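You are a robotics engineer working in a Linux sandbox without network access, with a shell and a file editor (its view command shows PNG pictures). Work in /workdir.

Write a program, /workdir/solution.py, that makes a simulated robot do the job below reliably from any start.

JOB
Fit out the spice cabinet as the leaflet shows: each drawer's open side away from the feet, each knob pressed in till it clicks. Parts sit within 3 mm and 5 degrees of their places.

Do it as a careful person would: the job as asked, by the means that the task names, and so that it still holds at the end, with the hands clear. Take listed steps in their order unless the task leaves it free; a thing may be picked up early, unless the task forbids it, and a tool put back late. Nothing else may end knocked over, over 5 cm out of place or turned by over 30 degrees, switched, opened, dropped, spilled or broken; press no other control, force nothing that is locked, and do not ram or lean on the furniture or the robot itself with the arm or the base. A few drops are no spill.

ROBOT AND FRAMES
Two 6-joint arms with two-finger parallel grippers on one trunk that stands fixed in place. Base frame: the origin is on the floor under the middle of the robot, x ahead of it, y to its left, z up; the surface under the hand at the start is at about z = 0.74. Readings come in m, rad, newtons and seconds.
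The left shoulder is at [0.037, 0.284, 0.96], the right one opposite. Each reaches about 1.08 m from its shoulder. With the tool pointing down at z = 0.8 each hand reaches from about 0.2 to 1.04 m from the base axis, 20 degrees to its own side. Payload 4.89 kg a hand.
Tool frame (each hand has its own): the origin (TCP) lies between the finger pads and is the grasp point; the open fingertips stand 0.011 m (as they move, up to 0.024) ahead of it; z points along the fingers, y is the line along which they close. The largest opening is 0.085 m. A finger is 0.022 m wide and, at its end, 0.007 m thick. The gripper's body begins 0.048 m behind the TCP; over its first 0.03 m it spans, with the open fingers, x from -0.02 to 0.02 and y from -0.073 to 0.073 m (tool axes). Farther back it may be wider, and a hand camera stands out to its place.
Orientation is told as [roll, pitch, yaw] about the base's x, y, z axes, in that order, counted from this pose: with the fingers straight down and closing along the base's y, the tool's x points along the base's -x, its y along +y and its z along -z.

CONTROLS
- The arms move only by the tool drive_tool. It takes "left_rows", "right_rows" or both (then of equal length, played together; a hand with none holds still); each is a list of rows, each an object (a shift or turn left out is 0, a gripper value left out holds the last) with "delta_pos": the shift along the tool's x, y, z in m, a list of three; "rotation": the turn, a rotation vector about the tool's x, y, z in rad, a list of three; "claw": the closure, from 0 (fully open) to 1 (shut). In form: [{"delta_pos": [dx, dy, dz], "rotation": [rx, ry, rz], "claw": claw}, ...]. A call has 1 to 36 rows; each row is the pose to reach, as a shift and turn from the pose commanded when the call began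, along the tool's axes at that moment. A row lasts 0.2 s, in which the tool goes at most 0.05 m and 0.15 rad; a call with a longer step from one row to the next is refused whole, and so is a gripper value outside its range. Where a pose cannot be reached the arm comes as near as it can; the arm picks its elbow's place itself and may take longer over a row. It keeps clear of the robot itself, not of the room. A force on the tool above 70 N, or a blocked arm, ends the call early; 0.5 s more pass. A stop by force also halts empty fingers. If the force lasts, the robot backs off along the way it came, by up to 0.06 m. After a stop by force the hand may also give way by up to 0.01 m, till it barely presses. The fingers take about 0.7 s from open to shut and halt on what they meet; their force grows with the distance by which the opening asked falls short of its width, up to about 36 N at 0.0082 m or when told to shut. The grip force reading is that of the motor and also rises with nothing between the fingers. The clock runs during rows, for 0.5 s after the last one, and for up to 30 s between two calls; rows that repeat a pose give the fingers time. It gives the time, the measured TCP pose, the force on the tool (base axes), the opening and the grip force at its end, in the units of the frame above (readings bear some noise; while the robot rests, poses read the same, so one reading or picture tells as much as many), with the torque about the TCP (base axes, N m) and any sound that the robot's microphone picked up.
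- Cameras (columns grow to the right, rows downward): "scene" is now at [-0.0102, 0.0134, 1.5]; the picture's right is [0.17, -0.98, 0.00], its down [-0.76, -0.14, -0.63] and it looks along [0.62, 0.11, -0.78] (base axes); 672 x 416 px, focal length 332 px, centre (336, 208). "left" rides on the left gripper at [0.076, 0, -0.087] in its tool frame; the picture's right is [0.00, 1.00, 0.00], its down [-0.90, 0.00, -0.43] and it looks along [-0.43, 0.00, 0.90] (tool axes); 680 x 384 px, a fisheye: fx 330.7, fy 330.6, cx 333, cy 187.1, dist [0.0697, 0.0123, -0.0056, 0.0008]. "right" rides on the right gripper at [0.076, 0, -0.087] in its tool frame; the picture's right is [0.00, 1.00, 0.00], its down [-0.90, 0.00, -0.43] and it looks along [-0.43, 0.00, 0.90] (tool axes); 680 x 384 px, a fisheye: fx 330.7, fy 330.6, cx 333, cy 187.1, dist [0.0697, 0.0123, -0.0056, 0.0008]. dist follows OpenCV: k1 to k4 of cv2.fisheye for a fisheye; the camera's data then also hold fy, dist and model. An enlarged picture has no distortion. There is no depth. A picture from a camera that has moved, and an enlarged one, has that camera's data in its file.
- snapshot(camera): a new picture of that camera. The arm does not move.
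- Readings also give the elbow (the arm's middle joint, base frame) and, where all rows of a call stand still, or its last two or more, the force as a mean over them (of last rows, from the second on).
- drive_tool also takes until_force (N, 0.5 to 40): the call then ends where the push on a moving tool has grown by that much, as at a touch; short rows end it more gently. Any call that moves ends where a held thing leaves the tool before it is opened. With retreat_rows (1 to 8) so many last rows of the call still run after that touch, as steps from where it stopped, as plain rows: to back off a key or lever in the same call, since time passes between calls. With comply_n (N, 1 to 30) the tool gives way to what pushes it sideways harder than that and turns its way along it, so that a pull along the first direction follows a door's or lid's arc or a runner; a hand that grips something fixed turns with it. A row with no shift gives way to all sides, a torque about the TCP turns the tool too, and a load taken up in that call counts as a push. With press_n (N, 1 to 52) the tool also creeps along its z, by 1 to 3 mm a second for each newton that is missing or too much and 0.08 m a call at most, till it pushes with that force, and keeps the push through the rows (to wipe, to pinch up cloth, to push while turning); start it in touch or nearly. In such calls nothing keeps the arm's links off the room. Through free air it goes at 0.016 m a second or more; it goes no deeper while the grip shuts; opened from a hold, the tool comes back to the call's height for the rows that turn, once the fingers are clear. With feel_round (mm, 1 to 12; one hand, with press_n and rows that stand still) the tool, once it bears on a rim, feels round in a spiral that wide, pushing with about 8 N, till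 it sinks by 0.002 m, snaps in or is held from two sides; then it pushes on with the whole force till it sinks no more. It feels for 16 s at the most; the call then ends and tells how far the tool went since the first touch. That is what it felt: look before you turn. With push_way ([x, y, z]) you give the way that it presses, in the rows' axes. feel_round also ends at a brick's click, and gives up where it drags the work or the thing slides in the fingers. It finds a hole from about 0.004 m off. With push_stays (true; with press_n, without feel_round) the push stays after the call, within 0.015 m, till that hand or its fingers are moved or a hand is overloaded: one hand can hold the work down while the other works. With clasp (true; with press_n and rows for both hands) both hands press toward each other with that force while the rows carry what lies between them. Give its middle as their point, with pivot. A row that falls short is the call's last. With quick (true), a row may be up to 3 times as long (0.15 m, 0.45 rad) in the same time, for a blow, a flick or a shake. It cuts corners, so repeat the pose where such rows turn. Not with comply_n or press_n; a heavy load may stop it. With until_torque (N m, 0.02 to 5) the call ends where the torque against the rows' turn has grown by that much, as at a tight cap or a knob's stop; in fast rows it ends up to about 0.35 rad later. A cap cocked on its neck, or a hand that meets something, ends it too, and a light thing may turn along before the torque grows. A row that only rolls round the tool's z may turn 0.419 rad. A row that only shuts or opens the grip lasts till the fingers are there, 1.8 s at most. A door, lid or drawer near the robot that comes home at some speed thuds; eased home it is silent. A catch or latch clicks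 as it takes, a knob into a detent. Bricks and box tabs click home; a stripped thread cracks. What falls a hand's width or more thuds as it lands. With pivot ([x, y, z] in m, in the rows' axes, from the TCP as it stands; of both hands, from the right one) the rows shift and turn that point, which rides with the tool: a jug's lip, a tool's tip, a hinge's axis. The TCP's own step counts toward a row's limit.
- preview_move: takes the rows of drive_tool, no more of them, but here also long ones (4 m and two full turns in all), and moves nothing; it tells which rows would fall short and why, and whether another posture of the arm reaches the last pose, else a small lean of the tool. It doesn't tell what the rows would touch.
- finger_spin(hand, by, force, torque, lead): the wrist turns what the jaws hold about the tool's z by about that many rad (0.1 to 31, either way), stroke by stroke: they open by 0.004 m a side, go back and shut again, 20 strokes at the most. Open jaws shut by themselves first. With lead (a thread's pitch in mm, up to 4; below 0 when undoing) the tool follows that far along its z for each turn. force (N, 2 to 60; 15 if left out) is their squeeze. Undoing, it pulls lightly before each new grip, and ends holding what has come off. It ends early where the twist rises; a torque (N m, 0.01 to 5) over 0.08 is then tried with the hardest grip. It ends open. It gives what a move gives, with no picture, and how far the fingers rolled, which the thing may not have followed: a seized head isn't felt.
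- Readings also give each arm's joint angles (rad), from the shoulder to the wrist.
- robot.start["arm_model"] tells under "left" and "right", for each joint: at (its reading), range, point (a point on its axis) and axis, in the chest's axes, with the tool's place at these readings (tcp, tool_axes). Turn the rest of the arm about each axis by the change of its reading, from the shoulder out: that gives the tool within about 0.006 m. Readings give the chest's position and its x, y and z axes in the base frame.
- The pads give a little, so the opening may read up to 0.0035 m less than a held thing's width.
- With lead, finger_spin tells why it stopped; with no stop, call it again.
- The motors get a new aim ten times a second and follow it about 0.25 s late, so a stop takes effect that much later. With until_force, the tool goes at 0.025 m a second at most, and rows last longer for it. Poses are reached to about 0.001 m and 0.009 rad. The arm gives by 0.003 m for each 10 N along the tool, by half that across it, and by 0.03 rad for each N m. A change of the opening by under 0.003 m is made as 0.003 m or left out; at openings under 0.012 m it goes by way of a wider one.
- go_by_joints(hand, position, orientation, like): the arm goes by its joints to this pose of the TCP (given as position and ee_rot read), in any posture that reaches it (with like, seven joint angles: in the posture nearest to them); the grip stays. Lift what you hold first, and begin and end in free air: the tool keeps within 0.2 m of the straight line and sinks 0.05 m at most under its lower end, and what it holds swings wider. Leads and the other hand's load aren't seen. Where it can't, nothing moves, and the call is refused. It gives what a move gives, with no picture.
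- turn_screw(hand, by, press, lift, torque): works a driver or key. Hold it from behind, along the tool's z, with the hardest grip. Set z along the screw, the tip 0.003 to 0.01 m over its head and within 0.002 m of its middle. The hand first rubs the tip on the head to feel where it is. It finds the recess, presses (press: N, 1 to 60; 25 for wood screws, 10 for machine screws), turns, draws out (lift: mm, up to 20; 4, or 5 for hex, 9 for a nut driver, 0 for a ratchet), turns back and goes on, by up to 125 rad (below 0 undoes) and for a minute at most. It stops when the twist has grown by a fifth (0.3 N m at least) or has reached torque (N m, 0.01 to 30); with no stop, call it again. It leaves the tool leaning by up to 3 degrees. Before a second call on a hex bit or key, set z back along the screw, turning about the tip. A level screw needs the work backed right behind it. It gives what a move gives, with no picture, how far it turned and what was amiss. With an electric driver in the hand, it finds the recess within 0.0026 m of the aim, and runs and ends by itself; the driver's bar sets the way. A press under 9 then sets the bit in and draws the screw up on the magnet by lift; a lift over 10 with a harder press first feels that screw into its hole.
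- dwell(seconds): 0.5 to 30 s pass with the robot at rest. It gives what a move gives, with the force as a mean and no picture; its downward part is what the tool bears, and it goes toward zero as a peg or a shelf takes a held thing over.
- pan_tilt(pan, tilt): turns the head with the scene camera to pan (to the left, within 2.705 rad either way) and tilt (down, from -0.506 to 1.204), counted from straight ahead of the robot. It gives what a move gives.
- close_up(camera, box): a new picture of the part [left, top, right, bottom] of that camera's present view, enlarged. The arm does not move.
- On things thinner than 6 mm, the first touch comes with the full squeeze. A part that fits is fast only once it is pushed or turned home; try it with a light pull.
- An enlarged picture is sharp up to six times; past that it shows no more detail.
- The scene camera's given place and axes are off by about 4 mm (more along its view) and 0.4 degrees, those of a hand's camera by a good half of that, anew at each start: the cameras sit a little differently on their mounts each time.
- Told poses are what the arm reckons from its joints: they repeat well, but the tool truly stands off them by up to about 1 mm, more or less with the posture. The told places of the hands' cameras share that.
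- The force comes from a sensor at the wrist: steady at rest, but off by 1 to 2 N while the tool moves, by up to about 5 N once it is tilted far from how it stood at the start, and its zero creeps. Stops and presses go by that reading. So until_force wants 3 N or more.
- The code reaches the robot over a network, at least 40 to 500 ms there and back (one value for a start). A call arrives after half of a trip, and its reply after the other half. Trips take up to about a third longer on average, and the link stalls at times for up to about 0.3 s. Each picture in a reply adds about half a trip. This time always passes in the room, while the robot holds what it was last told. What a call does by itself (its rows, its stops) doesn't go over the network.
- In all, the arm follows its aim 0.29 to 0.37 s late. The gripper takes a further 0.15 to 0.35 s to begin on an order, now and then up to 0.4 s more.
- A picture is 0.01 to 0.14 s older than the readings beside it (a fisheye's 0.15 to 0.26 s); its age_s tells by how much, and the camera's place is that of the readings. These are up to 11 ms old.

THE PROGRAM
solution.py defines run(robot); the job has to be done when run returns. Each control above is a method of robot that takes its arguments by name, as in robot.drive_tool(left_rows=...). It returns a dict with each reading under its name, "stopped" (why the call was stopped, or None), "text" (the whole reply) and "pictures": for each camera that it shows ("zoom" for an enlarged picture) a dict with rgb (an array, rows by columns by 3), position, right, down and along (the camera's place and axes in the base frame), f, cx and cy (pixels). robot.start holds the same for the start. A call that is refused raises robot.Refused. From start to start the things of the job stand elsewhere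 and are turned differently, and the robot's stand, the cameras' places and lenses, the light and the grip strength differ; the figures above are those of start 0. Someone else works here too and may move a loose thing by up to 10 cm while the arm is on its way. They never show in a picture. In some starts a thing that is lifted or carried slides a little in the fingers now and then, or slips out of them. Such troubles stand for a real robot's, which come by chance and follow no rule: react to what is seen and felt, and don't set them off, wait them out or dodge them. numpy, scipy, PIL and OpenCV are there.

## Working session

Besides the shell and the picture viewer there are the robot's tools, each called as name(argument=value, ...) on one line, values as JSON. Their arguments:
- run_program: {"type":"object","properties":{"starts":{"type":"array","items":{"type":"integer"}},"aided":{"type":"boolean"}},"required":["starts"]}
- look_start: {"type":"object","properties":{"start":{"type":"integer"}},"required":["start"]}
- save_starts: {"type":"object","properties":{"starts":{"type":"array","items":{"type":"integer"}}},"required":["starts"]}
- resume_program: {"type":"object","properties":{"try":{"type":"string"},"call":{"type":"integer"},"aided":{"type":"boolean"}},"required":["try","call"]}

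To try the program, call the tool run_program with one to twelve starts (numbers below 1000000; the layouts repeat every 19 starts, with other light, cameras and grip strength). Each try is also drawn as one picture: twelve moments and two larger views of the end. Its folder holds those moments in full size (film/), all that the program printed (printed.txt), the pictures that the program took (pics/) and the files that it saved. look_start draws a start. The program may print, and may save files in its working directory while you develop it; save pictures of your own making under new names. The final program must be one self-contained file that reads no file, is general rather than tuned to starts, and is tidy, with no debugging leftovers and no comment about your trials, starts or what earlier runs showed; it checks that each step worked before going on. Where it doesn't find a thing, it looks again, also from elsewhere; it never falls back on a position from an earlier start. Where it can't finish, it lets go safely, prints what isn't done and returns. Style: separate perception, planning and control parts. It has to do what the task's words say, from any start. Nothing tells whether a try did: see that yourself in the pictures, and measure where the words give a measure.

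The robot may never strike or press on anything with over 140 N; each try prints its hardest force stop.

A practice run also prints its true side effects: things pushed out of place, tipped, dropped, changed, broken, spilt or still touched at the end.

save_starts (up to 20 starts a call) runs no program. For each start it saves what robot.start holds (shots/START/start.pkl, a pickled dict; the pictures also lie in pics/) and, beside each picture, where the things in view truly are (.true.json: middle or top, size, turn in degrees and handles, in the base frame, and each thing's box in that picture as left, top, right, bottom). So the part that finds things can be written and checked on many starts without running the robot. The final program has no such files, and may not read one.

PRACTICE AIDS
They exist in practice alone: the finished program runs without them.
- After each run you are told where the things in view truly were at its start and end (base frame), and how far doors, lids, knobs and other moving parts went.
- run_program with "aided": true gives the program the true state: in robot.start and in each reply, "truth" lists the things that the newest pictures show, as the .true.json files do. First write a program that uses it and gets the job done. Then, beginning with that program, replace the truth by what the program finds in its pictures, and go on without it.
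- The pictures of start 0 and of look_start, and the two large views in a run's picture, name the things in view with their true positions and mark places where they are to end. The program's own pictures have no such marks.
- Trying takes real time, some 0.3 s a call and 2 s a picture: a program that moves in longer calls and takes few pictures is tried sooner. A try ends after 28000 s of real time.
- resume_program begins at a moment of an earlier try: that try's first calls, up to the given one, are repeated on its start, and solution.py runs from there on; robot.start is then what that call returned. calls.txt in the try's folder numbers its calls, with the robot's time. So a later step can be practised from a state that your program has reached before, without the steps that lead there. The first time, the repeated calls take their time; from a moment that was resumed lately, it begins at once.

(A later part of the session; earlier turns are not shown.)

```bash
cd /workdir; cat src/c_perception.py
```

```text
# ======================================================================================
# Perception
# ======================================================================================

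RANDOM = np.random.default_rng(0)


class Thing:
    """A shape at a pose; boxes, if given, stand in for the shape as an obstacle."""

    def __init__(self, shape, frame, boxes=None):
        self.shape, self.frame = shape, frame
        self.boxes = shape.boxes if boxes is None else boxes
        self.belief, self.mishaps = 1.0, 0

    @property
    def middle(self):
        return apply(self.frame, self.shape.middle)

    def distance(self, points):
        return box_distance(apply(inverse(self.frame), points), self.boxes)

    def grown(self, length):
        return Thing(self.shape, self.frame, self.boxes + [[-length], [length]])

    def blocks(self, eye, points):
        back = inverse(self.frame)
        return sight_blocked(apply(back, eye), apply(back, points), self.boxes)


def chroma(rgb):
    """Logarithms of red over green and of green over blue."""
    return -np.diff(np.log(rgb.astype(np.float32) + 4), axis=-1)


class Mount:
    """What has been learnt of one camera: how it sits in its mount, and how the grey mat looks in it."""

    def __init__(self):
        self.error = np.zeros(6)
        self.grey = np.array([-0.02, 0.1])
        self.level = 80.0


class View:
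    """An undistorted picture, with the tool's pose and opening if a hand carries the camera."""

    def __init__(self, picture, mount, tool=None, gap=None):
        self.rgb, self.mount, self.tool, self.gap = picture["rgb"], mount, tool, gap
        axes = np.stack([picture[name] for name in ("right", "down", "along")], axis=1)
        self.told = pose(picture["position"], Rotation.from_matrix(axes).as_matrix())
        self.focal = picture["f"]
        self.centre = np.array([picture["cx"], picture["cy"]]) - 0.5
        self.size = np.array(self.rgb.shape[1::-1])
        self.mount_axes = np.kron(np.eye(2), (self.told if tool is None else tool)[:3, :3])
        self.correction, self.screens = np.eye(4), []
        smooth = cv2.GaussianBlur(self.rgb.astype(np.float32), (0, 0), 0.9)
        red, green, blue = cv2.split(np.log(smooth + 14))
        self.contrast = cv2.merge([green, 2 * (red - green), 1.4 * (green - blue)])
        self._labels = None

    @property
    def camera(self):
        return self.correction @ nudged(self.told, self.mount_axes @ self.mount.error)

    @property
    def eye(self):
        return self.camera[:3, 3]

    def project(self, points):
        camera = self.camera
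        local = (points - camera[:3, 3]) @ camera[:3, :3]
        depth = np.maximum(local[..., 2], 1e-6)
        return self.centre + self.focal * local[..., :2] / depth[..., None], depth

    def rays(self, pixels):
        flat = (np.asarray(pixels, float) - self.centre) / self.focal
        return unit(np.concatenate([flat, np.ones(flat.shape[:-1] + (1,))], -1)) @ self.camera[:3, :3].T

    def on_level(self, pixels, height):
        """Where the rays of some pixels meet a level plane."""
        rays, eye = self.rays(pixels), self.eye
        return eye + rays * (height - eye[2]) / np.minimum(rays[..., 2:], -1e-3)

    def inside(self, pixels, margin=0):
        return ((pixels >= margin) & (pixels <= self.size - 1 - margin)).all(-1)

    def hidden(self, points, things=()):
        """Whether the hand's own fingers or one of the things is in front of each point."""
        eye = self.eye
        blocked = np.zeros(points.shape[:-1], bool)
        if self.tool is not None:
            back = inverse(self.correction @ self.tool)
            fingers = finger_boxes(self.gap) + np.array([[-1], [1]]) * [0.7 * MM, 0.3 * MM, 0.7 * MM]
            blocked |= sight_blocked(apply(back, eye), apply(back, points), fingers)
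        short = points + unit(eye - points) * 1.5 * MM
        for thing in [*things, *self.screens]:
            blocked |= thing.blocks(eye, short)
        return blocked

    def behind(self, things, distance):
        """Small mask of where the fingers or one of the things come within a distance of the camera."""
        coarse = np.stack(np.meshgrid(*(np.arange(2, size, 5) for size in self.size)), -1)
        return self.hidden(self.eye + distance * self.rays(coarse), things).astype(np.uint8)

    @property
    def labels(self):
        """The colour class of each pixel."""
        if self._labels is None:
            smooth = cv2.GaussianBlur(self.rgb.astype(np.float32), (0, 0), 1.3)
            redness, yellowness = np.moveaxis(chroma(smooth) - self.mount.grey, -1, 0)
            labels = np.full(redness.shape, OTHER, np.uint8)
            labels[(np.abs(redness - 0.03) < 0.15) & (np.abs(yellowness) < 0.19)] = GREY
            labels[(redness > 0.12) & (yellowness > 0.19)] = WOOD
            labels[(redness > 0.21 + 0.38 * yellowness) & (yellowness > 0.03)] = RED
            glaring = (redness < -0.06) & (yellowness < -0.17) & (smooth[..., 2] > 0.8 * self.mount.level)
            labels[(redness < -0.2) & (yellowness < -0.06) | glaring] = BLUE
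            labels[(smooth.max(-1) < 26) & (labels != BLUE)] = DARK
            labels[(redness > 0.025) & self._stands_out(smooth[..., 0], labels == GREY)] = WHITE
            self._labels = labels
        return self._labels

    def _stands_out(self, brightness, neutral):
        """Neutral pixels that are well brighter than the neutral ones within some centimetres."""
        distance = (self.eye[2] - TABLE_HEIGHT) / max(0.5, -self.camera[2, 2])
        window = (int(0.07 * self.focal / distance) | 1,) * 2
        weights = np.where(neutral, 1, 0.15).astype(np.float32)
        values = np.where(neutral, np.maximum(brightness, 0.6 * self.mount.level), 0.8 * self.mount.level)
        return neutral & (brightness * cv2.blur(weights, window) > 1.25 * cv2.blur(values * weights, window))


# ---- Fitting a shape's edges ----------------------------------------------------------

class EdgeProbe:
    """The contrast across each edge point that a view should show of a shape at a pose."""

    def __init__(self, view, shape, frame, reach, things=()):
        eye = view.eye
        points, directions, self.blur = shape.outline(apply(inverse(frame), eye))
        points, directions = apply(frame, points), directions @ frame[:3, :3].T
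        pixels, depth = view.project(points)
        slant = np.linalg.norm(np.cross(directions, unit(points - eye)), axis=1)
        keep = view.inside(pixels, 5) & (slant > 0.25) & ~view.hidden(points, things)
        self.points, directions, pixels, self.blur = points[keep], directions[keep], pixels[keep], self.blur[keep]
        self.across = unit(np.cross(directions, self.points - eye))
        self.pixel = np.median(depth[keep]) / view.focal if keep.any() else MM
        reach = max(reach, 2.5 * self.pixel)
        count = int(min(np.ceil(reach / (0.5 * self.pixel)), 60))
        self.offsets = np.linspace(-reach, reach, 2 * count + 1)
        self.strength = np.zeros((len(self.points), len(self.offsets)))
        if keep.any():
            self._measure(view, pixels, directions, 0.5 * max(2 * self.pixel, reach / count))

    def _measure(self, view, pixels, directions, half_step):
        along = unit(view.project(self.points + 0.1 * MM * directions)[0] - pixels)
        sideways = (view.project(self.points + 0.1 * MM * self.across)[0] - pixels) / (0.1 * MM)

        def sample(offsets):
            line = pixels[:, None] + sideways[:, None] * offsets[None, :, None]
            return sum(cv2.remap(view.contrast, (line + along[:, None] * run).astype(np.float32), None,
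                                 cv2.INTER_LINEAR, borderMode=cv2.BORDER_REPLICATE)
                       for run in (-3, -1.5, 0, 1.5, 3)) / 5

        self.strength = np.linalg.norm(sample(self.offsets + half_step) - sample(self.offsets - half_step), axis=2)

    def jacobian(self, about):
        """How far each point moves across its edge for a shift and a turn about a point."""
        return np.c_[self.across, np.cross(self.points - about, self.across)]

    def peaks(self):
        """Offset to the picture's edge at each point, and whether there is one."""
        strength, rows = self.strength, np.arange(len(self.points))
        is_peak = (strength[:, 1:-1] >= strength[:, :-2]) & (strength[:, 1:-1] > strength[:, 2:])
        nearness = np.exp(-0.7 * (self.offsets[1:-1] / self.offsets[-1]) ** 2)
        merit = strength[:, 1:-1] * nearness * is_peak
        best = merit.argmax(1) + 1
        before, peak, after = (strength[rows, best + step] for step in (-1, 0, 1))
        fraction = np.clip(0.5 * (before - after) / np.minimum(before - 2 * peak + after, -1e-9), -1, 1)
        return (self.offsets[best] + fraction * (self.offsets[1] - self.offsets[0]),
                merit[rows, best - 1] > 0.045)

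    def agreement(self):
        """Whether the picture has an edge right at each point."""
        offsets, found = self.peaks()
        return found & (np.abs(offsets) < 0.25 * MM + 0.8 * self.pixel + self.blur)


def robust_step(jacobian, offsets, scatter, spread, away, cutoff):
    """Least-squares step that ignores stray edges and stays near a prior that lies `away` back."""
    step = np.zeros(jacobian.shape[1])
    prior = np.diag(1 / np.square(spread))
    for _ in range(6):
        weights = 1 / (1 + ((offsets - jacobian @ step) / cutoff) ** 2) / (3 * scatter) ** 2
        weighted = jacobian.T * weights
        step = np.linalg.solve(weighted @ jacobian + prior, weighted @ offsets - prior @ away)
    return step


def snap(shape, frame, views, spread, basis, things):
    """Search all round a pose for the one whose edges lie on the strongest contrast."""
    reach = min(2.5 * (max(spread[:3]) + 0.5 * shape.radius * max(spread[3:])), 30 * MM)
    about = apply(frame, shape.middle)
    probes = [EdgeProbe(view, shape, frame, reach, things) for view in views]
    steps = np.zeros((1, 6))
    for scale in (1, 0.45, 0.2, 0.1):
        trials = steps[RANDOM.integers(len(steps), size=1500)] + RANDOM.normal(size=(1500, 6)) * spread * scale
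        steps = np.r_[steps, trials]
        scores = np.zeros(len(steps))
        for probe in probes:
            if len(probe.points):
                pitch = probe.offsets[1] - probe.offsets[0]
                width = 2 * int(0.12 * reach * scale / pitch) + 1
                merit = cv2.dilate(np.tanh(probe.strength / 0.2).astype(np.float32), np.ones((1, width)))
                merit = cv2.blur(merit, (width, 1))
                index = np.round((steps @ (probe.jacobian(about) @ basis).T - probe.offsets[0]) / pitch).astype(int)
                scores += merit[np.arange(len(merit)), index.clip(0, merit.shape[1] - 1)].sum(1)
        steps = steps[np.argsort(-scores)[:25]]
    return nudged(frame, basis @ steps[0], about)


def spreads(position, angle):
    """Expected errors of a pose along and about three axes, from millimetres and degrees."""
    return np.maximum(np.r_[np.broadcast_to(position, 3) * MM, np.broadcast_to(angle, 3) * DEG], 1e-7)


def fit(shape, frame, views, spread, things=(), axes=np.eye(3)):
    """Pose near the given one, within a spread along some axes, at which the shape's edges meet those seen."""
    start, about, basis = frame, apply(frame, shape.middle), np.kron(np.eye(2), axes)
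    frame = snap(shape, frame, views, spread, basis, things)
    for reach in np.array([2.0, 1.4, 1.0, 0.7, 0.7]) * MM:
        centre = apply(frame, shape.middle)
        rows = []
        for view in views:
            probe = EdgeProbe(view, shape, frame, reach, things)
            offsets, found = probe.peaks()
            scatter = 0.04 * MM + 0.25 * probe.pixel + 0.5 * probe.blur
            rows.append(np.c_[probe.jacobian(centre), offsets, scatter][found])
        rows = np.concatenate(rows)
        away = np.r_[centre - about, rotation_vector(frame @ inverse(start))]
        step = robust_step(rows[:, :6] @ basis, rows[:, 6], rows[:, 7], spread, away @ basis, reach / 4 + rows[:, 7])
        frame = nudged(frame, basis @ step, centre)
    return frame


def support(shape, frame, views, things=()):
    """Share of the shape's visible edges that the views show at this pose."""
    agreed = np.concatenate([EdgeProbe(view, shape, frame, 1.2 * MM, things).agreement() for view in views])
    return agreed.sum() / max(len(agreed), 30)


def calibrate(views, carcass, carcass_spread, mount_spread):
    """Fit a camera's mount and the carcass's pose to views from several sides; return that pose."""
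    mount, start = views[0].mount, carcass
    rough = [fit(CARCASS, carcass, [view], spreads(5, (0.3, 0.3, 0.7))) for view in views]
    spread = np.r_[carcass_spread, mount_spread]
    for round_, reach in enumerate(np.array([1.0, 2.0, 1.4, 1.0, 0.8, 0.8]) * MM):
        rows = []
        for view, own in zip(views, rough):
            seen_at = own if round_ == 0 else carcass
            probe = EdgeProbe(view, CARCASS, seen_at, reach)
            offsets, found = probe.peaks()
            offsets += ((probe.points - apply(carcass @ inverse(seen_at), probe.points)) * probe.across).sum(1)
            by_camera = -probe.jacobian(view.eye) @ view.mount_axes
            scatter = 0.1 * MM + 0.25 * probe.pixel + 0.5 * probe.blur
            rows.append(np.c_[probe.jacobian(carcass[:3, 3]), by_camera, offsets, scatter][found])
        rows = np.concatenate(rows)
        away = np.r_[carcass[:3, 3] - start[:3, 3], rotation_vector(carcass @ inverse(start)), mount.error]
        cutoff = 2 * MM if round_ == 0 else reach / 3 + rows[:, 13]
        step = robust_step(rows[:, :12], rows[:, 12], rows[:, 13], spread, away, cutoff)
        carcass = nudged(carcass, step[:6])
        mount.error = mount.error + step[6:]
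    return carcass


def learn_grey(view, carcass):
    """Take the camera's colour cast from the mat round the carcass."""
    angles = np.linspace(0, 2 * np.pi, 200)
    around = np.concatenate([np.c_[np.cos(angles), np.sin(angles), 0 * angles] * radius for radius in (0.15, 0.18)])
    pixels = view.project(apply(carcass, around - CARCASS_DEPTH * UP))[0]
    column, row = pixels[view.inside(pixels)].astype(int).T
    colours = cv2.blur(view.rgb, (5, 5))[row, column]
    tints = chroma(colours)
    neutral = (np.abs(tints - view.mount.grey).max(1) < 0.2) & (colours.min(1) > 35)
    if neutral.sum() > 15:
        view.mount.grey = np.median(tints[neutral], axis=0)
        view.mount.level = float(np.median(colours[neutral, 0]))


# ---- Finding a shape by its colours ---------------------------------------------------

def colour_merits(view, shape, near, things):
    """Half-size maps of how well each pixel speaks for each colour class of a shape near a point."""
    labels = view.labels[::2, ::2]
    in_front = view.behind(things, max(0.02, np.linalg.norm(near - view.eye) - min(shape.radius, 0.03)))
    merits = np.zeros((DARK,) + labels.shape, np.float32)
    for colour in set(shape.colours):
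        alike = [thing for thing in things if thing.shape.colour == colour or thing.shape is LEAFLET]
        explained = cv2.resize(view.behind(alike, 2.0), labels.shape[::-1]) > 0
        reward = 0.3 if colour == WOOD != shape.colour else np.where(explained, 0.3, 1.0)
        merit = np.where(labels == colour, reward, -1.0)
        merit[(labels == DARK) | (cv2.resize(in_front, labels.shape[::-1]) > 0)] = 0
        if colour == WHITE:
            merit[(labels == GREY) & (merit < 0)] = -0.5
        merits[colour] = cv2.GaussianBlur(merit.astype(np.float32), (0, 0), 1.0)
    return merits


def colour_scores(shape, frames, views, merits):
    """How well the shape's surface, at each of many poses, covers pixels of its colours."""
    scores = np.zeros(len(frames))
    points = apply(frames, shape.points)
    for view, merit in zip(views, merits):
        eyes = np.einsum("nji,nj->ni", frames[:, :3, :3], view.eye - frames[:, :3, 3])[:, None]
        facing = np.maximum((unit(eyes - shape.points) * shape.normals).sum(-1), 0)
        if len(set(shape.colours)) > 1:
            facing *= ~sight_blocked(eyes, shape.points + 0.5 * MM * shape.normals, shape.cores)
        pixels, depth = view.project(points)
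        column, row = np.moveaxis(np.clip(pixels, 0, view.size - 2).astype(int) // 2, -1, 0)
        nearness = (np.linalg.norm(view.eye - points.mean((0, 1))) / depth.clip(0.05)) ** 2
        scores += (merit[shape.colours, row, column] * view.inside(pixels) * facing * nearness) @ shape.areas
    return scores / len(views)


def rested(shape, frames, low, high):
    """The poses moved up or down, as little as may be, till the shape's foot is between two heights."""
    foot = apply(frames, shape.corners)[..., 2].min(1)
    frames = frames.copy()
    frames[:, 2, 3] += np.clip(foot, low, high) - foot
    return frames


def guesses(shape, view, pixel, heights, count, attitude=None):
    """Random poses at which the main block covers a pixel, turned any way or about the vertical only."""
    frames = np.tile(np.eye(4), (count, 1, 1))
    if attitude is None:
        frames[:, :3, :3] = Rotation.from_quat(RANDOM.normal(size=(count, 4))).as_matrix()
    else:
        spins = Rotation.from_rotvec(np.outer(RANDOM.uniform(-np.pi, np.pi, count), UP))
        frames[:, :3, :3] = spins.as_matrix() @ attitude[:3, :3]
    foot = RANDOM.uniform(*heights, count)
    frames = rested(shape, frames, foot, foot)
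    low, high = shape.boxes[0]
    anchors = apply(frames, ((low + high) / 2 + RANDOM.uniform(-0.25, 0.25, (count, 3)) * (high - low))[:, None])[:, 0]
    frames[:, :3, 3] += view.on_level(pixel, anchors[:, 2:]) - anchors
    return frames


def same_pose(shape, first, second, tolerance):
    """Whether two poses put the shape's main block in the same room, however it is turned over."""
    corners = box_corners(shape.boxes[0]) if shape is not KNOB else np.outer([-8 * MM, 22 * MM], UP)
    corners = np.r_[corners, [shape.middle]]
    gaps = np.linalg.norm(apply(first, corners)[:, None] - apply(second, corners), axis=-1)
    return gaps.min(1).max() < tolerance


def colour_search(shape, frames, views, things, heights, spread, keep=3):
    """Improve the best of many poses by ever smaller random steps; return the best distinct ones."""
    near = apply(frames, shape.boxes[:1].mean(1)).mean((0, 1))
    merits = [colour_merits(view, shape, near, things) for view in views]

    def scored(trials):
        trials = rested(shape, trials, *heights)
        scores = np.concatenate([colour_scores(shape, part, views, merits)
                                 for part in np.array_split(trials, 1 + len(trials) // 500)])
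        return trials, scores

    frames, scores = scored(frames)
    for lines, tries, scale in ((100, 8, 1), (50, 10, 0.7), (25, 14, 0.5), (25, 10, 0.35), (12, 20, 0.2), (12, 20, 0.12)):
        order = np.argsort(-scores)[:lines]
        frames, scores = frames[order], scores[order]
        steps = RANDOM.normal(size=(len(frames) * tries, 6)) * spread * scale
        trials = np.repeat(frames, tries, axis=0)
        anchors = apply(trials, shape.boxes[:1].mean(1))[:, 0]
        turns = Rotation.from_rotvec(steps[:, 3:]).as_matrix()
        trials[:, :3, 3] = anchors + steps[:, :3] + np.einsum("nij,nj->ni", turns, trials[:, :3, 3] - anchors)
        trials[:, :3, :3] = turns @ trials[:, :3, :3]
        trials, trial_scores = scored(trials)
        best = trial_scores.reshape(-1, tries).argmax(1) + np.arange(len(frames)) * tries
        better = trial_scores[best] > scores
        frames[better], scores[better] = trials[best[better]], trial_scores[best[better]]
    distinct = []
    for index in np.argsort(-scores):
        if len(distinct) < keep and not any(
                same_pose(shape, frames[index], frames[other], 0.12 * shape.radius + 2 * MM) for other in distinct):
            distinct.append(index)
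    return [(frames[index], scores[index]) for index in distinct]
```

```bash
cd /workdir; cat src/d_scene.py
```

```text
# ---- Finding the fixed things ---------------------------------------------------------

MAT_LEVEL = TABLE_HEIGHT + MAT_THICKNESS


def blobs(mask, least_area):
    """Pixel lists of a mask's connected parts, the largest first."""
    count, index, stats, _ = cv2.connectedComponentsWithStats(mask.astype(np.uint8))
    order = [part for part in 1 + np.argsort(-stats[1:count, cv2.CC_STAT_AREA])
             if stats[part, cv2.CC_STAT_AREA] >= least_area]
    return [np.argwhere(index == part)[:, ::-1] for part in order]


def find_carcass(view):
    """The carcass's pose, from the large red patches of a picture of the table, or None."""
    found = []
    for pixels in blobs(view.labels == RED, 1000)[:3]:
        near = view.on_level(pixels.mean(0), MAT_LEVEL + CARCASS_DEPTH / 2)
        frames = guesses(CARCASS, view, pixels.mean(0), (MAT_LEVEL, MAT_LEVEL), 300, np.eye(4))
        rough = colour_search(CARCASS, frames, [view], [], (MAT_LEVEL, MAT_LEVEL), spreads((12, 12, 0), (0, 0, 10)))[0][0]
        merits = [colour_merits(view, CARCASS, near, [])]
        for spin in CARCASS.spins:
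            frame = fit(CARCASS, rough @ spin, [view], spreads((8, 8, 1), (0.3, 0.3, 3)))
            found.append((support(CARCASS, frame, [view]), colour_scores(CARCASS, frame[None], [view], merits)[0], frame))
        agreed, _, frame = max(found, key=lambda entry: entry[0] * entry[1])
        if agreed > 0.55:
            return frame
    return None


def find_slab(shape, view, frames):
    """The best of many poses for a board that is wood on a plain ground, or plain on wood; or None."""
    wood = cv2.blur((view.labels == WOOD).astype(np.float32), (5, 5)) * (1 if shape.colour == WOOD else -1)
    edges = shape.edges[::max(1, len(shape.edges) // 50)]
    reach = min(10 * MM, 0.3 * np.ptp(shape.corners[:, 0])) * unit((edges[:, 6:9] + edges[:, 9:12]) * [1, 1, 0])

    def scores(trials):
        total = 0
        for side in (-1, 1):
            pixels = view.project(apply(trials, edges[:, :3] + side * reach))[0]
            column, row = np.moveaxis(np.clip(pixels, 0, view.size - 1).astype(int), -1, 0)
            total = total - side * wood[row, column].mean(1)
        return total

    for scale in (1, 0.6, 0.3, 0.15):
        frames = frames[np.argsort(-scores(frames))[:60]]
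        steps = RANDOM.normal(size=(1200, 6)) * spreads((12, 20, 0), (0, 0, 3)) * scale
        frames = np.r_[frames, [nudged(frame, step) for frame, step in zip(itertools.cycle(frames), steps)]]
    merit = scores(frames)
    return frames[merit.argmax()] if merit.max() > 0.2 else None


def find_fixtures(carcass, wide, views):
    """The mat under the carcass, the leaflet behind it and the knobs' rack, as far as they are found."""
    found = []
    for shape, stand, low, high, tolerance in (
            (MAT, shift(z=MAT_THICKNESS), (-0.1, -0.25, -0.2), (0.1, 0.25, 0.2), spreads((3, 3, 0), (0, 0, 0.5))),
            (LEAFLET, LEAFLET_ON_STAND, (0.12, -0.4, -0.5), (0.5, 0.4, 0.5), spreads((5, 5, 1), (0.3, 0.5, 1.5))),
            (RACK, shift(z=MAT_THICKNESS + 10 * MM), (-0.2, -0.4, -0.2), (0.2, 0.4, 0.2),
             spreads((3, 5, 0), (0, 0, 1)))):
        x, y, angle = RANDOM.uniform(low, high, (15000, 3)).T
        frames = np.tile(np.eye(4), (len(x), 1, 1))
        frames[:, :3, :3] = Rotation.from_rotvec(np.outer(angle, UP)).as_matrix()
        frames[:, :3, 3] = np.c_[x, y, np.full(len(x), -CARCASS_DEPTH - MAT_THICKNESS)]
        frame = find_slab(shape, wide, carcass.frame @ frames @ stand)
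        if frame is not None:
            found.append(Thing(shape, fit(shape, frame, [wide] + views, tolerance, [carcass])))
    return found


# ---- Finding the parts ----------------------------------------------------------------

def share_seen(thing, view, things):
    """How much of a thing's near side is in a picture and not hidden."""
    points, normals = apply(thing.frame, thing.shape.points), thing.shape.normals @ thing.frame[:3, :3].T
    weights = np.maximum((unit(view.eye - points) * normals).sum(1), 0) * thing.shape.areas
    return weights @ (view.inside(view.project(points)[0]) & ~view.hidden(points, things)) / weights.sum()


def colour_share(thing, views, things):
    """How much of what should show of a thing's main block has its colour."""
    shape, agreed, total = thing.shape, 0.0, 1e-9
    main = shape.colours == shape.colour
    points, normals = apply(thing.frame, shape.points[main]), shape.normals[main] @ thing.frame[:3, :3].T
    for view in views:
        pixels = view.project(points)[0]
        seen = view.inside(pixels) & ~view.hidden(points, things)
        if shape in DRAWERS:
            seen &= ~sight_blocked(apply(inverse(thing.frame), view.eye), shape.points[main], shape.boxes[1:] * 0.99)
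        labels = view.labels[tuple(pixels[seen].round().astype(int).T[::-1])]
        weights = (np.maximum((unit(view.eye - points) * normals).sum(1), 0) * shape.areas[main])[seen]
        agreed += weights @ (labels == shape.colour)
        total += weights @ (labels != DARK)
    return agreed / total


def hollowness(thing, views, things):
    """How much darker than their rims the two long sides of a drawer look inside: open side first."""
    half = thing.shape.boxes[1][1, 1]
    depths = np.linspace(-64, -20, 8) * MM
    rim = [(y, z) for y in (-half + 2 * MM, half - 2 * MM) for z in depths]
    inner = [(y, z) for y in (-half + 7 * MM, half - 7 * MM) for z in depths]
    results = []
    for side in (1, -1):
        rim_points, inner_points = (apply(thing.frame, [(side * 22.4 * MM, y, z) for y, z in part])
                                    for part in (rim, inner))
        drops = []
        for view in views:
            eye = apply(inverse(thing.frame), view.eye)
            (rim_pixels, depth), (inner_pixels, _) = view.project(rim_points), view.project(inner_points)
            seen = (view.inside(rim_pixels) & view.inside(inner_pixels) & ~view.hidden(rim_points, things)
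                    & ~view.hidden(inner_points, things) & (depth / view.focal < 1.1 * MM)
                    & (side * unit(eye - thing.shape.middle - [side * 22.4 * MM, 0, 0])[0] > 0.25))
            bright, dark = (view.contrast[(*pixels[seen].round().astype(int).T[::-1], 0)]
                            for pixels in (rim_pixels, inner_pixels))
            drops += list(bright - dark)
        results.append(np.mean(drops) if len(drops) >= 6 else None)
    return results


def edge_votes(thing, views, things):
    """Number of a thing's edge points that the views show, less the number that they lack."""
    return sum((2 * EdgeProbe(view, thing.shape, thing.frame, 1.2 * MM, things).agreement() - 1).sum() for view in views)


def settled(thing, views, things, spread):
    """The thing fitted to the views' edges; a knob's frame is spun to keep its y axis level."""
    frame = fit(thing.shape, thing.frame, views, spread, things)
    if thing.shape is KNOB:
        frame = frame @ turn(z=np.arctan2(-frame[2, 1], -frame[2, 0]))
    return Thing(thing.shape, frame)


def best_match(thing, views, things):
    """The thing as the kind of shelf, and turned the way, that its grooves bear out."""
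    if thing.shape not in SHELVES:
        return thing
    return max((Thing(shape, thing.frame @ spin) for shape in SHELVES for spin in shape.spins),
               key=lambda match: edge_votes(match, views, things))


def plausibility(thing, views, things):
    """From 0 to 1: how well colours and edges bear a thing out; a knob's shaded side may look grey."""
    colours = min(1.0, colour_share(thing, views, things) / (0.65 if thing.shape is KNOB else 1))
    return colours * np.sqrt(support(thing.shape, thing.frame, views, things))


def overlap(thing, others):
    """How deep a thing reaches into the others."""
    points = apply(thing.frame, np.r_[thing.shape.points, [thing.shape.middle]])
    return -min([0.0] + [other.distance(points).min() for other in others])


def in_hand(part, views, tool, things):
    """A part that is pinched at about a pose, fitted to the views; it may have sunk or swung between the pads."""
    shape, closing = part.shape, tool[:3, 1]
    level = unit(np.cross(closing, UP))
    play = 2.5 if shape is KNOB else 0.25
    sunk, swung = (fit(shape, part.frame, views, spread, things, np.c_[level, closing, np.cross(level, closing)])
                   for spread in (spreads((0.7, 0.4, 3), (play, 0.6 + play, play)),
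                                  spreads((5, 0.5, 6), (2 * play, 8 + 2 * play, 2 * play))))
    has_swung = support(shape, swung, views, things) > support(shape, sunk, views, things) + 0.05
    found = Thing(shape, swung if has_swung else sunk)
    found.belief = support(shape, found.frame, views[:1], things)
    return found


def align(view, anchor, things):
    """Correct a view so that a known thing appears where it is; return that correction."""
    seen_at = fit(anchor.shape, anchor.frame, [view], spreads((0.8, 0.8, 0.6), (0.02, 0.02, 0.25)), things)
    correction = anchor.frame @ inverse(seen_at)
    view.correction = correction @ view.correction
    return correction


class Seat:
    """A place, in the frame of the thing that takes it, where a part of a shape is to end."""

    def __init__(self, shape, anchor, place):
        self.shape, self.anchor, self.place, self.part = shape, anchor, place, None

    @property
    def frame(self):
        return self.anchor.frame @ self.place

    @property
    def top(self):
        return apply(self.frame, self.shape.corners[:, 2].max() * UP)


class Scene:
    """Where the carcass, the things round it, the loose parts and the fitted parts are."""

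    def __init__(self, carcass):
        self.carcass = Thing(CARCASS, carcass)
        self.fixtures, self.loose, self.fitted = [], [], []

    def things(self, but=None):
        return [thing for thing in [self.carcass] + self.fixtures + self.fitted + self.loose if thing is not but]

    def screens(self, but=None):
        """The things that may hide a part."""
        return [thing for thing in self.things(but) if thing.shape is not MAT]

    def follow_carcass(self, view):
        """Move the carcass and what is in it to where a view shows it; return whether the view bears that out."""
        screens, before = self.screens(self.carcass), self.carcass.frame
        if len(EdgeProbe(view, CARCASS, before, MM, screens).points) < 50:
            return True
        for spread in (spreads((1.5, 1.5, 0), (0, 0, 0.5)), spreads((8, 8, 0), (0, 0, 3))):
            frame = fit(CARCASS, before, [view], spread, screens)
            if support(CARCASS, frame, [view], screens) > 0.6:
                self.move_carcass(frame)
                return True
        return False

    def move_carcass(self, frame):
        motion = frame @ inverse(self.carcass.frame)
        for thing in [self.carcass] + self.fitted:
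            thing.frame = motion @ thing.frame

    def add_holders(self):
        """Note the blocks that stay behind when a standing board is taken."""
        for thing in self.loose:
            if thing.shape in HOLDERS and abs(thing.frame[2, 2]) > 0.98:
                foot = np.r_[thing.frame[:2, 3], self.carcass.frame[2, 3] - CARCASS_DEPTH + 35 * MM]
                self.fixtures.append(Thing(HOLDERS[thing.shape], pose(foot) @ turn(z=heading(thing.frame))))

    def ground(self, point, radius):
        """Lowest and highest level on which something near a point could rest."""
        around = point + np.array([(x, y, 0) for x in (-1, 0, 1) for y in (-1, 0, 1)]) * radius
        levels = np.full(len(around), TABLE_HEIGHT)
        for thing in [self.carcass] + self.fixtures + self.fitted:
            for corners in thing.boxes if thing.shape is not LEAFLET else ():
                local = apply(inverse(thing.frame), around)[:, :2]
                under = ((local >= corners[0, :2]) & (local <= corners[1, :2])).all(1)
                levels[under] = np.maximum(levels[under], apply(thing.frame, corners[1])[2])
        return levels.min(), levels.max()

    def unexplained(self, view, colour):
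        """Patches of a colour that no known thing accounts for: a pixel, its width, and whether it is all in view."""
        known = [thing.grown(3 * MM) for thing in self.things() if thing.shape.colour == colour]
        known += [Thing(LEAFLET, thing.frame, thing.boxes + [[0.04 * (colour == BLUE), 0, 0], [0, 0, 0]])
                  for thing in self.fixtures if thing.shape is LEAFLET]
        mask = (view.labels == colour) & ~cv2.resize(view.behind(known, 2.0), tuple(view.size)).astype(bool)
        depth = cv2.distanceTransform(np.pad(mask, 1).astype(np.uint8), cv2.DIST_L2, 3)[1:-1, 1:-1]
        seeds = []
        for pixels in blobs(mask, 30):
            widths = depth[pixels[:, 1], pixels[:, 0]]
            core = pixels[widths > 0.8 * widths.max()]
            seed = core[np.argmin(np.linalg.norm(core - core.mean(0), axis=1))]
            point = view.on_level(seed, MAT_LEVEL + 0.02)
            size = np.linalg.norm(point - view.eye) / view.focal
            slim, least = (4.5, 130) if colour == WHITE else (3, 300)
            if (widths.max() * size > slim * MM and len(pixels) * size ** 2 > least * MM ** 2
                    and (colour != WHITE or widths.max() * size < 16 * MM)
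                    and 0.2 < point[0] < 1.05 and abs(point[1]) < 0.75):
                seeds.append((seed, widths.max(), view.inside(pixels, 12).all()))
        return seeds

    def identify(self, view, pixel, shapes, views):
        """The part, of one of the shapes, that best accounts for a pixel; or None."""
        near = view.on_level(pixel, MAT_LEVEL + 0.02)
        things = self.screens()
        solid = [thing for thing in things if thing.shape is LEAFLET or thing not in self.fixtures]
        best, best_merit = None, 0
        for usual in (True, False):
            for shape in shapes:
                heights = self.ground(near, min(shape.radius, 0.03))
                frames = guesses(shape, view, pixel, heights, 400 if usual else 2000, RESTS[shape][0] if usual else None)
                seeing = [other for other in views if other is view
                          or other.inside(other.project(apply(frames, shape.boxes[:1].mean(1)).mean((0, 1)))[0], 10)]
                size = 0.25 * min(shape.radius, 0.03) / MM
                spread = spreads(size, (0, 0, 15) if usual else 15)
                for frame, score in colour_search(shape, frames, seeing, things, heights, spread, 2 if usual else 3):
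                    if score > best_merit:
                        thing = settled(Thing(shape, frame), seeing, things, spreads(1.5, 3 if shape is KNOB else 1.5))
                        thing = best_match(thing, seeing, things)
                        thing.belief = plausibility(thing, seeing, things)
                        merit = score * thing.belief ** 4
                        if thing.belief > 0.7 and merit > best_merit and overlap(thing, solid) < 4 * MM:
                            best, best_merit = thing, merit
            if best is not None and best.belief > 0.9:
                break
        return best

    def lacks(self, colour):
        """Whether a part of a colour has not been found for sure."""
        found = sum(thing.shape.colour == colour and thing.belief > 0.8 for thing in self.loose + self.fitted)
        return found < sum(count for shape, count in KIT.items() if shape.colour == colour)

    def update(self, views, near=None):
        """Check the loose parts that the views show, and add those that are lacking or lie near a point."""
        for thing in list(self.loose):
            others = self.screens(thing)
            central = near is not None and np.linalg.norm(thing.middle - near) < 0.01
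            seeing = [view for view in views if share_seen(thing, view, others) > (0.3 if central else 0.9)]
            doubtful = 0.88 if central or thing.belief < 0.85 else 0.5
            if seeing and plausibility(thing, seeing, others) < doubtful:
                moved = settled(thing, seeing, others, spreads(3, 3))
                thing.frame, thing.belief = moved.frame, plausibility(moved, seeing, others)
                if thing.belief < max(doubtful, 0.7):
                    self.loose.remove(thing)
        for colour in (BLUE, RED, WHITE):
            shapes = [shape for shape in KIT if shape.colour == colour and shape is not UPPER_SHELF]
            seeds = [(whole, width, view, pixel) for view in views for pixel, width, whole in self.unexplained(view, colour)]
            for whole, _, view, pixel in sorted(seeds, key=lambda seed: seed[:2], reverse=True):
                close = near is not None and np.linalg.norm(view.on_level(pixel, near[2]) - near) < 0.09
                alike = [thing.grown(2 * MM) for thing in self.loose if thing.shape.colour == colour]
                if (close or self.lacks(colour) and (whole or near is None)) and not view.hidden(
                        view.eye + 2 * view.rays([pixel]), alike)[0]:
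                    thing = self.identify(view, pixel, shapes, views)
                    self.loose += [] if thing is None else [thing]

    def refine(self, thing, views):
        """Fit a loose part closely, and turn a drawer's frame to its open side; return whether that is known."""
        others = self.screens(thing)
        better = best_match(settled(thing, views, others, spreads(2, 3)), views, others)
        thing.shape, thing.frame = better.shape, better.frame
        thing.belief = plausibility(thing, views, others)
        if thing.shape not in DRAWERS:
            return True
        ahead, behind = hollowness(thing, views, others)
        lead = (0.2 if ahead is None else ahead) - (0.2 if behind is None else behind)
        if lead < 0:
            thing.frame = thing.frame @ turn(z=np.pi)
        return abs(lead) > (0.25 if None not in (ahead, behind) else 0.15)
```

```bash
cd /workdir; cat src/e_kinematics.py src/f_planning.py
```

```text
# ======================================================================================
# Planning
# ======================================================================================

class Linkage:
    """Inverse kinematics of one arm, with the elbow up; the right arm mirrors the left."""

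    ROOT = np.array([0.06, 0.42, 0.0])
    UPPER_ARM, FOREARM, SIDESTEP, WRIST, HAND = 0.425, 0.392, 0.134, 0.1, 0.242
    CLEAR_OF_ITSELF = np.array([(-np.pi, -0.4, 0), (0.92, np.pi, 2.62)])[..., None]

    def __init__(self, hand, start):
        self.mirror = np.diag([1.0, 1.0 if hand == "left" else -1.0, 1.0, 1.0])
        self.chest = pose(start["chest position"], np.array(start["chest axes"]).T)
        self.limits = np.delete(np.array(start["arm_model"][hand]["range"]), 2, axis=0)
        self.limits[:3] = np.clip(self.limits[:3], *self.CLEAR_OF_ITSELF)

    def solve(self, tools):
        """Joint angles for stacked tool poses, and the places of the elbow and the wrist's joints."""
        local = self.mirror @ inverse(self.chest) @ tools
        across, along = local[:, :3, 0], local[:, :3, 2]
        centre = local[:, :3, 3] - self.HAND * along - self.ROOT
        bearing = np.arctan2(centre[:, 1], centre[:, 0]) + np.arcsin(
            self.SIDESTEP / np.maximum(np.hypot(centre[:, 0], centre[:, 1]), self.SIDESTEP))
        ahead = np.c_[np.cos(bearing), np.sin(bearing), 0 * bearing]
        outward = np.cross(UP, ahead)
        link = unit(np.cross(along, outward))
        wrist = centre - self.WRIST * link
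        far, high = (wrist * ahead).sum(1), wrist[:, 2]
        bend = np.arccos(np.clip((far ** 2 + high ** 2 - self.UPPER_ARM ** 2 - self.FOREARM ** 2)
                                 / (2 * self.UPPER_ARM * self.FOREARM), -1, 1))
        lean = np.arctan2(far, high) - np.arctan2(self.FOREARM * np.sin(bend),
                                                  self.UPPER_ARM + self.FOREARM * np.cos(bend))
        angles = np.c_[-bearing, lean, bend, lean + bend + np.arctan2(link[:, 2], (link * ahead).sum(1)),
                       np.arccos(np.clip(-(along * outward).sum(1), -1, 1)),
                       np.arctan2((np.cross(link, across) * along).sum(1), -(link * across).sum(1))]
        elbow = self.UPPER_ARM * (ahead * np.sin(lean)[:, None] + UP * np.cos(lean)[:, None])
        joints = np.stack([elbow, wrist + self.SIDESTEP * outward, wrist, centre], axis=1)
        return angles, apply(self.chest @ self.mirror, joints + self.ROOT)

    def slack(self, angles):
        """How far each posture is from a joint's end, the stretched arm or the wrist's dead point."""
        ends = np.minimum(angles - self.limits[:, 0], self.limits[:, 1] - angles).min(1)
        return np.minimum.reduce([ends, angles[:, 2] - 0.3, np.pi / 2 - 0.35 - np.abs(angles[:, 4] - np.pi / 2)])

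    def line(self, start, goal, stride=0.04, swing_stride=0.13):
        """Poses after `start` on a straight line to `goal`, with the wrist rolling within its range."""
        first, last = self.solve(np.array([start, goal]))[0][:, 5]
        lean = swing(start[:3, 2], goal[:3, 2]) if start[:3, 2] @ goal[:3, 2] < 1 - 1e-12 else np.zeros(3)
        count = max(1, int(np.ceil(difference(start, goal)[0] / stride)))
        while True:
            shares = np.arange(1, count + 1)[:, None] / count
            tools = np.tile(start, (count, 1, 1))
            tools[:, :3, 3] += shares * (goal[:3, 3] - start[:3, 3])
            tools[:, :3, :3] = Rotation.from_rotvec(shares * lean).as_matrix() @ start[:3, :3]
            surplus = self.solve(tools)[0][:, 5:] - (first + shares * (last - first))
            tools[:, :3, :3] = tools[:, :3, :3] @ Rotation.from_rotvec(surplus * self.mirror[1, 1] * UP).as_matrix()
            axes = Rotation.from_matrix(np.r_[[start], tools][:, :3, :3])
            longest = (axes[1:] * axes[:-1].inv()).magnitude().max()
            if longest <= swing_stride or count > 200:
                return tools
            count = int(count * longest / swing_stride) + 1


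# ---- Keeping clear --------------------------------------------------------------------

FAR = 0.04
MARGIN = 1.5 * MM
STEEPEST = 62 * DEG
TRUNK = Thing(None, np.eye(4), np.array([box((-200, 200), (-520, 520), (0, 1020))]))


def room_left(centres, radii, things):
    """Least distance of each set of spheres from the things; the ground may come three times as near."""
    radii = np.broadcast_to(radii, centres.shape[:2])
    least = np.minimum(FAR, 3 * (centres[..., 2] - radii - TABLE_HEIGHT))
    for thing in things:
        corners = apply(thing.frame, box_corners(np.array([thing.boxes.min((0, 1)), thing.boxes.max((0, 1))])))
        near = centres[..., 2] - radii < corners[:, 2].max() + FAR
        for axis in (1, 0):
            near &= np.abs(centres[..., axis] - corners[:, axis].mean()) - radii < np.ptp(corners[:, axis]) / 2 + FAR
        distance = (thing.distance(centres[near]) - radii[near]) * (3 if thing.shape is MAT else 1)
        least[near] = np.minimum(least[near], distance)
    return least.min(1)


def clearance(linkage, tools, gap, things, load=None):
    """How far the hand, the arm and a load (a thing in the tool's frame) keep from the things."""
    angles, joints = linkage.solve(tools)
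    spheres = hand_spheres(gap)
    between = np.array([(0.4, 0.6, 0, 0), (0.2, 0.8, 0, 0), (0, 1, 0, 0), (0, 0.5, 0.5, 0), (0, 0, 1, 0), (0, 0, 0, 1)])
    points, radii = spheres[:, :3], spheres[:, 3] + 2 * MM * (1 - spheres[:, 4])
    if load is not None:
        surface = apply(load.frame, np.r_[load.shape.corners, load.shape.points[::3]])
        points, radii = np.r_[points, surface], np.r_[radii, np.zeros(len(surface))]
    least = room_left(np.concatenate([apply(tools, points), between @ joints], axis=1),
                      np.r_[radii, np.full(len(between), 0.072)], things + [TRUNK])
    return np.where(linkage.slack(angles) > 0.04, least, -1.0)


def awkwardness(linkage, tools):
    """A cost that grows as a posture nears the arm's limits."""
    return np.maximum(0, 0.35 - linkage.slack(linkage.solve(tools)[0])) * 4


def detours(start, goal):
    """Lists of stops from start to goal: the straight way first, then ever higher and wider ones."""
    def at(position, end):
        return pose(position, end[:3, :3])

    yield [start, goal]
    top = max(start[2, 3], goal[2, 3])
    for rise in (0, 0.025, 0.05, 0.08, 0.12, 0.17, 0.25):
        first, last = (shift(z=top + rise - end[2, 3]) @ end for end in (start, goal))
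        yield [start, first, last, goal]
        middle = (first[:3, 3] + last[:3, 3]) / 2
        for turning_point in (last[:3, 3], first[:3, 3], middle - (0.07, 0, 0), middle - (0.15, 0, 0)):
            yield [start, first, at(turning_point, start), at(turning_point, goal), last, goal]
    for _ in range(60):
        first, last = (pose(RANDOM.uniform((-0.08, -0.05, 0), (0.03, 0.05, 0.15))) @ end @ shift(z=-RANDOM.uniform(0, 0.05))
                       for end in (start, goal))
        turning_point = (first[:3, 3] + last[:3, 3]) / 2 + RANDOM.uniform((-0.2, -0.2, 0), (0.1, 0.2, 0.15))
        yield [start, first, at(turning_point, start), at(turning_point, goal), last, goal]


def plan_route(linkage, start, goal, gap, things, load=None):
    """Poses along the lowest clear way from start to goal, or None."""
    ends = clearance(linkage, np.array([start, goal]), gap, things, load)
    best, best_shortfall = None, 4 * MM
    for stops in detours(start, goal):
        legs = [(first, last) for first, last in zip(stops, stops[1:]) if max(difference(first, last)) > 1e-6]
        if not legs:
            return [goal]
        dense = np.concatenate([linkage.line(first, last, 0.01, 0.06) for first, last in legs])
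        away = [np.linalg.norm(dense[:, :3, 3] - end[:3, 3], axis=1) for end in (start, goal)]
        wanted = np.minimum(0.016, np.minimum(ends[0] + 0.3 * away[0], max(ends[1], 0) + 0.3 * away[1]) - MM)
        shortfall = (wanted - clearance(linkage, dense, gap, things, load)).max()
        if shortfall < best_shortfall:
            best, best_shortfall = legs, shortfall
        if shortfall <= 0:
            break
    if best is None:
        return None
    stride = 0.045 if load is None else 0.03
    return [tool for first, last in best for tool in linkage.line(first, last, stride)]


def plan_look(linkage, start, target, distance, things, toward=UP, spin=None):
    """Tool pose that aims the hand's camera at a point from about the given direction, or None."""
    tools, costs = [], []
    for lean, bearing in [(0, 0)] + list(itertools.product((0.25, 0.5), np.arange(0, 2 * np.pi, np.pi / 3))):
        for farther, angle in itertools.product((0, 0.05), np.arange(-np.pi, np.pi, np.pi / 12)):
            camera = (frame_along(target, toward) @ turn(lean * np.cos(bearing), lean * np.sin(bearing))
                      @ shift(z=distance + farther) @ turn(z=angle - np.pi / 2) @ POINTING_DOWN)
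            tools.append(camera @ inverse(CAMERA_ON_TOOL))
            costs.append(8 * lean + 20 * farther + (0 if spin is None else 3 * abs(np.angle(np.exp(1j * (angle - spin))))))
    tools = np.array(tools)
    turning = Rotation.from_matrix(tools[:, :3, :3] @ start[:3, :3].T).magnitude()
    costs = costs + 0.4 * turning + awkwardness(linkage, tools) - 2 * -tools[:, 2, 2]
    usable = (clearance(linkage, tools, FULL_OPENING, things) > 0.02) & (-tools[:, 2, 2] > np.cos(STEEPEST))
    return tools[usable][np.argmin(costs[usable])] if usable.any() else None


def plan_press(linkage, start, point, things):
    """Upright tool pose that puts the shut fingertips on a point."""
    tools = np.array([pose(point + fingertip(0) * UP) @ turn(z=spin * DEG) @ POINTING_DOWN for spin in range(0, 360, 45)])
    turning = Rotation.from_matrix(tools[:, :3, :3] @ start[:3, :3].T).magnitude()
    cramped = clearance(linkage, shift(z=5 * MM) @ tools, 0, things) < MARGIN
    return tools[np.argmin(turning + 3 * awkwardness(linkage, tools) + 100 * cramped)]


# ---- Grips and transfers --------------------------------------------------------------

RUN_UP = 35 * MM


class Grips:
    """Ways to pinch a part where it has one width: poses of the tool in the part's frame."""

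    def __init__(self, shape, width, pinches, beyond, offsets=(0,)):
        """Each pinch is a point, a closing axis and a cost; the fingertips reach `beyond` that point."""
        self.width = width * MM
        self.opening = min(FULL_OPENING, self.width + (7 if shape is KNOB else 11) * MM)
        frames, costs = [], []
        for (point, axis, cost), side, angle, offset in itertools.product(pinches, (1, -1), range(0, 360, 15), offsets):
            frames.append(pose(np.array(point) * MM) @ turn(*swing(np.eye(3)[1], side * unit(axis)))
                          @ turn(y=angle * DEG) @ shift(offset * MM, 0, beyond * MM - fingertip(self.width)))
            costs.append(cost + 0.05 * abs(offset))
        spheres = hand_spheres(self.width)
        if shape is KNOB:
            spheres = spheres[spheres[:, 4] == 0]
        room = box_distance(apply(np.array(frames), spheres[:, :3]), shape.boxes) - spheres[:, 3]
        fits = (room > np.where(spheres[:, 4], -0.5 * MM, 3 * MM)).all(1)
        self.frames, self.costs = np.array(frames)[fits], np.array(costs)[fits]


def grips_for(shape):
    x, y, z = np.eye(3)
    if shape is KNOB:
        axes = [(np.sin(spin), np.cos(spin), 0) for spin in np.arange(0, np.pi, np.pi / 12)]
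        grips = [Grips(shape, 21, [((0, 0, KNOB.GRIP_HEIGHT / MM), axis, 0) for axis in axes], 5.5, (-4.5, 0, 4.5))]
        section = np.array([(0, side * radius, height) for radius, height in KNOB.PROFILE / MM for side in (-1, 1)])
        for slant in (25, 45, 65, 90):
            axis = np.cos(slant * DEG) * y + np.sin(slant * DEG) * z
            reach = section @ axis
            middle = (section[reach.argmin()] + section[reach.argmax()]) / 2 * (1, slant < 90, 1)
            grips.append(Grips(shape, np.ptp(reach), [(middle * mirror, axis * mirror, 3) for mirror in (1, (1, -1, 1))],
                               5.5, (-3, 0, 3)))
        return grips
    if shape in SHELVES:
        return [Grips(shape, 10, [((0, along, high), x, abs(along) / 15) for along in (0, -25, 25, -75, 75)
                                  for high in (-17, 17)], 14),
                Grips(shape, 70, [((0, along, 0), z, 3) for along in (0, -50, 50)], 3)]
    if shape is PARTITION:
        return [Grips(shape, 6, [((0, 0, -20), y, 0), ((0, 0, 20), y, 0), ((-12, 0, 0), y, 2), ((12, 0, 0), y, 2)], 12),
                Grips(shape, 51.2, [((0, 0, high), x, 3) for high in (-26, 0, 26)], 3, (-7, 0, 7)),
                Grips(shape, 70, [((0, 0, 0), z, 4)], 3, (-7, 0, 7))]
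    half = shape.boxes[1][1, 1] / MM
    ends = (0, 12 - half, half - 12)
    grips = [Grips(shape, 50.8, [((0, along, -4.5), x, 0.05 * abs(along)) for along in ends], 8.5),
             Grips(shape, 77, [((10, along, -38.5), z, 5) for along in ends], 10)]
    if shape is SMALL_DRAWER:
        grips += [Grips(shape, 2 * half + 3.6, [((ahead, 0, -4.5), y, 0.3 + 0.04 * abs(ahead)) for ahead in (0, -13, 13)], 8.5),
                  Grips(shape, 2 * half, [((0, 0, -38), y, 2)], 8)]
    return grips


GRIPS = {shape: grips_for(shape) for shape in KIT}

# Turns that leave a part looking the same, and the heights over its seat at which it may be let go.
LIKENESSES = {shape: [np.eye(4)] for shape in DRAWERS}
LIKENESSES.update({shape: [np.eye(4), turn(x=np.pi)] for shape in SHELVES})
LIKENESSES[PARTITION] = [np.eye(4), turn(x=np.pi), turn(y=np.pi), turn(z=np.pi)]
LIKENESSES[KNOB] = [turn(z=spin * DEG) for spin in range(0, 360, 15)]
RELEASES = {shape: np.array((0, 1.5, 3) if shape is KNOB else (0, 8, 17, 23, 30)) * MM for shape in KIT}


class Transfer:
    """How to bring a part to a goal: the tool's pose in the part's frame, and the height of the release."""

    def __init__(self, cost, grips, grip, goal, release):
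        self.cost, self.grip, self.goal, self.release = cost, grip, goal, release
        self.width, self.opening = grips.width, grips.opening


def posture_costs(linkage, tools):
    """Cost of working at each pose; infinite where the arm can't, or the hand would lie too flat."""
    lean = np.arccos(np.clip(-tools[:, 2, 2], -1, 1))
    usable = lean < STEEPEST
    costs = np.full(len(tools), np.inf)
    if usable.any():
        costs[usable] = (lean[usable] / 0.8) ** 2 + awkwardness(linkage, tools[usable])
    return costs


def crowding_costs(linkage, tools, grips, things):
    """Cost of the room round the hand as it comes in, grips and leaves at each pose."""
    costs = np.full(len(tools), np.inf)
    room = np.full(len(tools), FAR)
    for back, gap in ((0, grips.opening), (0, grips.width), (0.5 * RUN_UP, grips.opening), (RUN_UP, grips.opening)):
        clear = room > MARGIN
        if clear.any():
            room[clear] = np.minimum(room[clear], clearance(linkage, tools[clear] @ shift(z=-back), gap, things))
    clear = room > MARGIN
    costs[clear] = 0.3 * np.maximum(0, 5 - room[clear] / MM)
    return costs


def plan_transfer(linkage, part, goals, releases, things, held=None):
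    """The easiest way to take a part and set it at one of the goals, or None; `held` keeps a transfer's grip."""
    best = None
    for grips in GRIPS[part.shape] if held is None else [held]:
        frames, costs = (grips.frames, grips.costs) if held is None else (held.grip[None], np.zeros(1))
        if held is None:
            costs = costs + posture_costs(linkage, part.frame @ frames)
        tools = np.array(goals)[None] @ frames[:, None]
        setting = posture_costs(linkage, tools.reshape(-1, 4, 4)).reshape(tools.shape[:2])
        hopeful = np.flatnonzero(costs + setting.min(1) < (np.inf if best is None else best.cost))
        if held is None and len(hopeful):
            costs[hopeful] += crowding_costs(linkage, part.frame @ frames[hopeful], grips, things)
        totals = (costs[:, None] + setting).ravel()
        order = np.argsort(totals)[:min(np.isfinite(totals).sum(), 600)]
        for batch in np.array_split(order, 1 + len(order) // 60):
            for release in releases:
                batch = batch[totals[batch] + 50 * release < (np.inf if best is None else best.cost)]
                if len(batch):
                    full = totals[batch] + 50 * release + crowding_costs(
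                        linkage, shift(z=release) @ tools.reshape(-1, 4, 4)[batch], grips, things)
                    if full.min() < (np.inf if best is None else best.cost):
                        grip, goal = divmod(batch[full.argmin()], len(goals))
                        best = Transfer(full.min(), grips, frames[grip], goals[goal], release)
    return best


def plan_fitting(linkage, part, seat, things, held=None):
    """The easiest way to bring a part straight to its seat, or None."""
    goals = [seat @ likeness for likeness in LIKENESSES[part.shape]]
    return plan_transfer(linkage, part, goals, RELEASES[part.shape], things, held)


def free_spots(part, scene, count):
    """Roomy points on the mat where a part can be put down, not far from where it is."""
    grid = np.array([(x, y, 0) for x in np.arange(-0.14, 0.141, 0.02) for y in np.arange(-0.38, 0.381, 0.02)])
    mats = [thing for thing in scene.fixtures if thing.shape is MAT]
    points = apply(mats[0].frame if mats else scene.carcass.frame @ shift(z=-CARCASS_DEPTH), grid)
    room = np.min([thing.distance(points + 0.02 * UP) for thing in scene.screens(part)]
                  + [(np.abs(MAT.corners[0, :2]) - np.abs(grid[:, :2])).min(1) + 0.02], axis=0)
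    merits = np.minimum(room, part.shape.radius + 0.07) - 0.05 * np.linalg.norm(points - part.middle, axis=1)
    spots = []
    for index in np.argsort(-merits):
        if len(spots) < count and all(np.linalg.norm(points[index] - spot) > 0.07 for spot in spots):
            spots.append(points[index])
    return spots


def plan_staging(linkage, part, scene, useful, held=None):
    """A way to put a part down on the mat so that it passes the test `useful`, or None."""
    shape, things = part.shape, scene.things(part)
    for spot, rest in itertools.product(free_spots(part, scene, 3), RESTS[shape]):
        goals = []
        for spin, likeness in itertools.product(range(0, 360, 45), LIKENESSES[shape][:1 if shape is KNOB else 4]):
            frame = pose(spot) @ turn(z=spin * DEG) @ rest @ likeness @ pose(-shape.middle)
            frame = rested(shape, frame[None], spot[2], spot[2])[0]
            if room_left(apply(frame[None], shape.points) + 3 * MM * UP, 0, scene.screens(part))[0] > 8 * MM:
                goals.append(frame)
        while goals:
            transfer = plan_transfer(linkage, part, goals, np.array([0, 2 * MM]), things, held)
            if transfer is None:
                break
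            if useful(Thing(shape, transfer.goal)):
                return transfer
            goals = [goal for goal in goals if not same_pose(shape, goal, transfer.goal, MM)]
    return None
```

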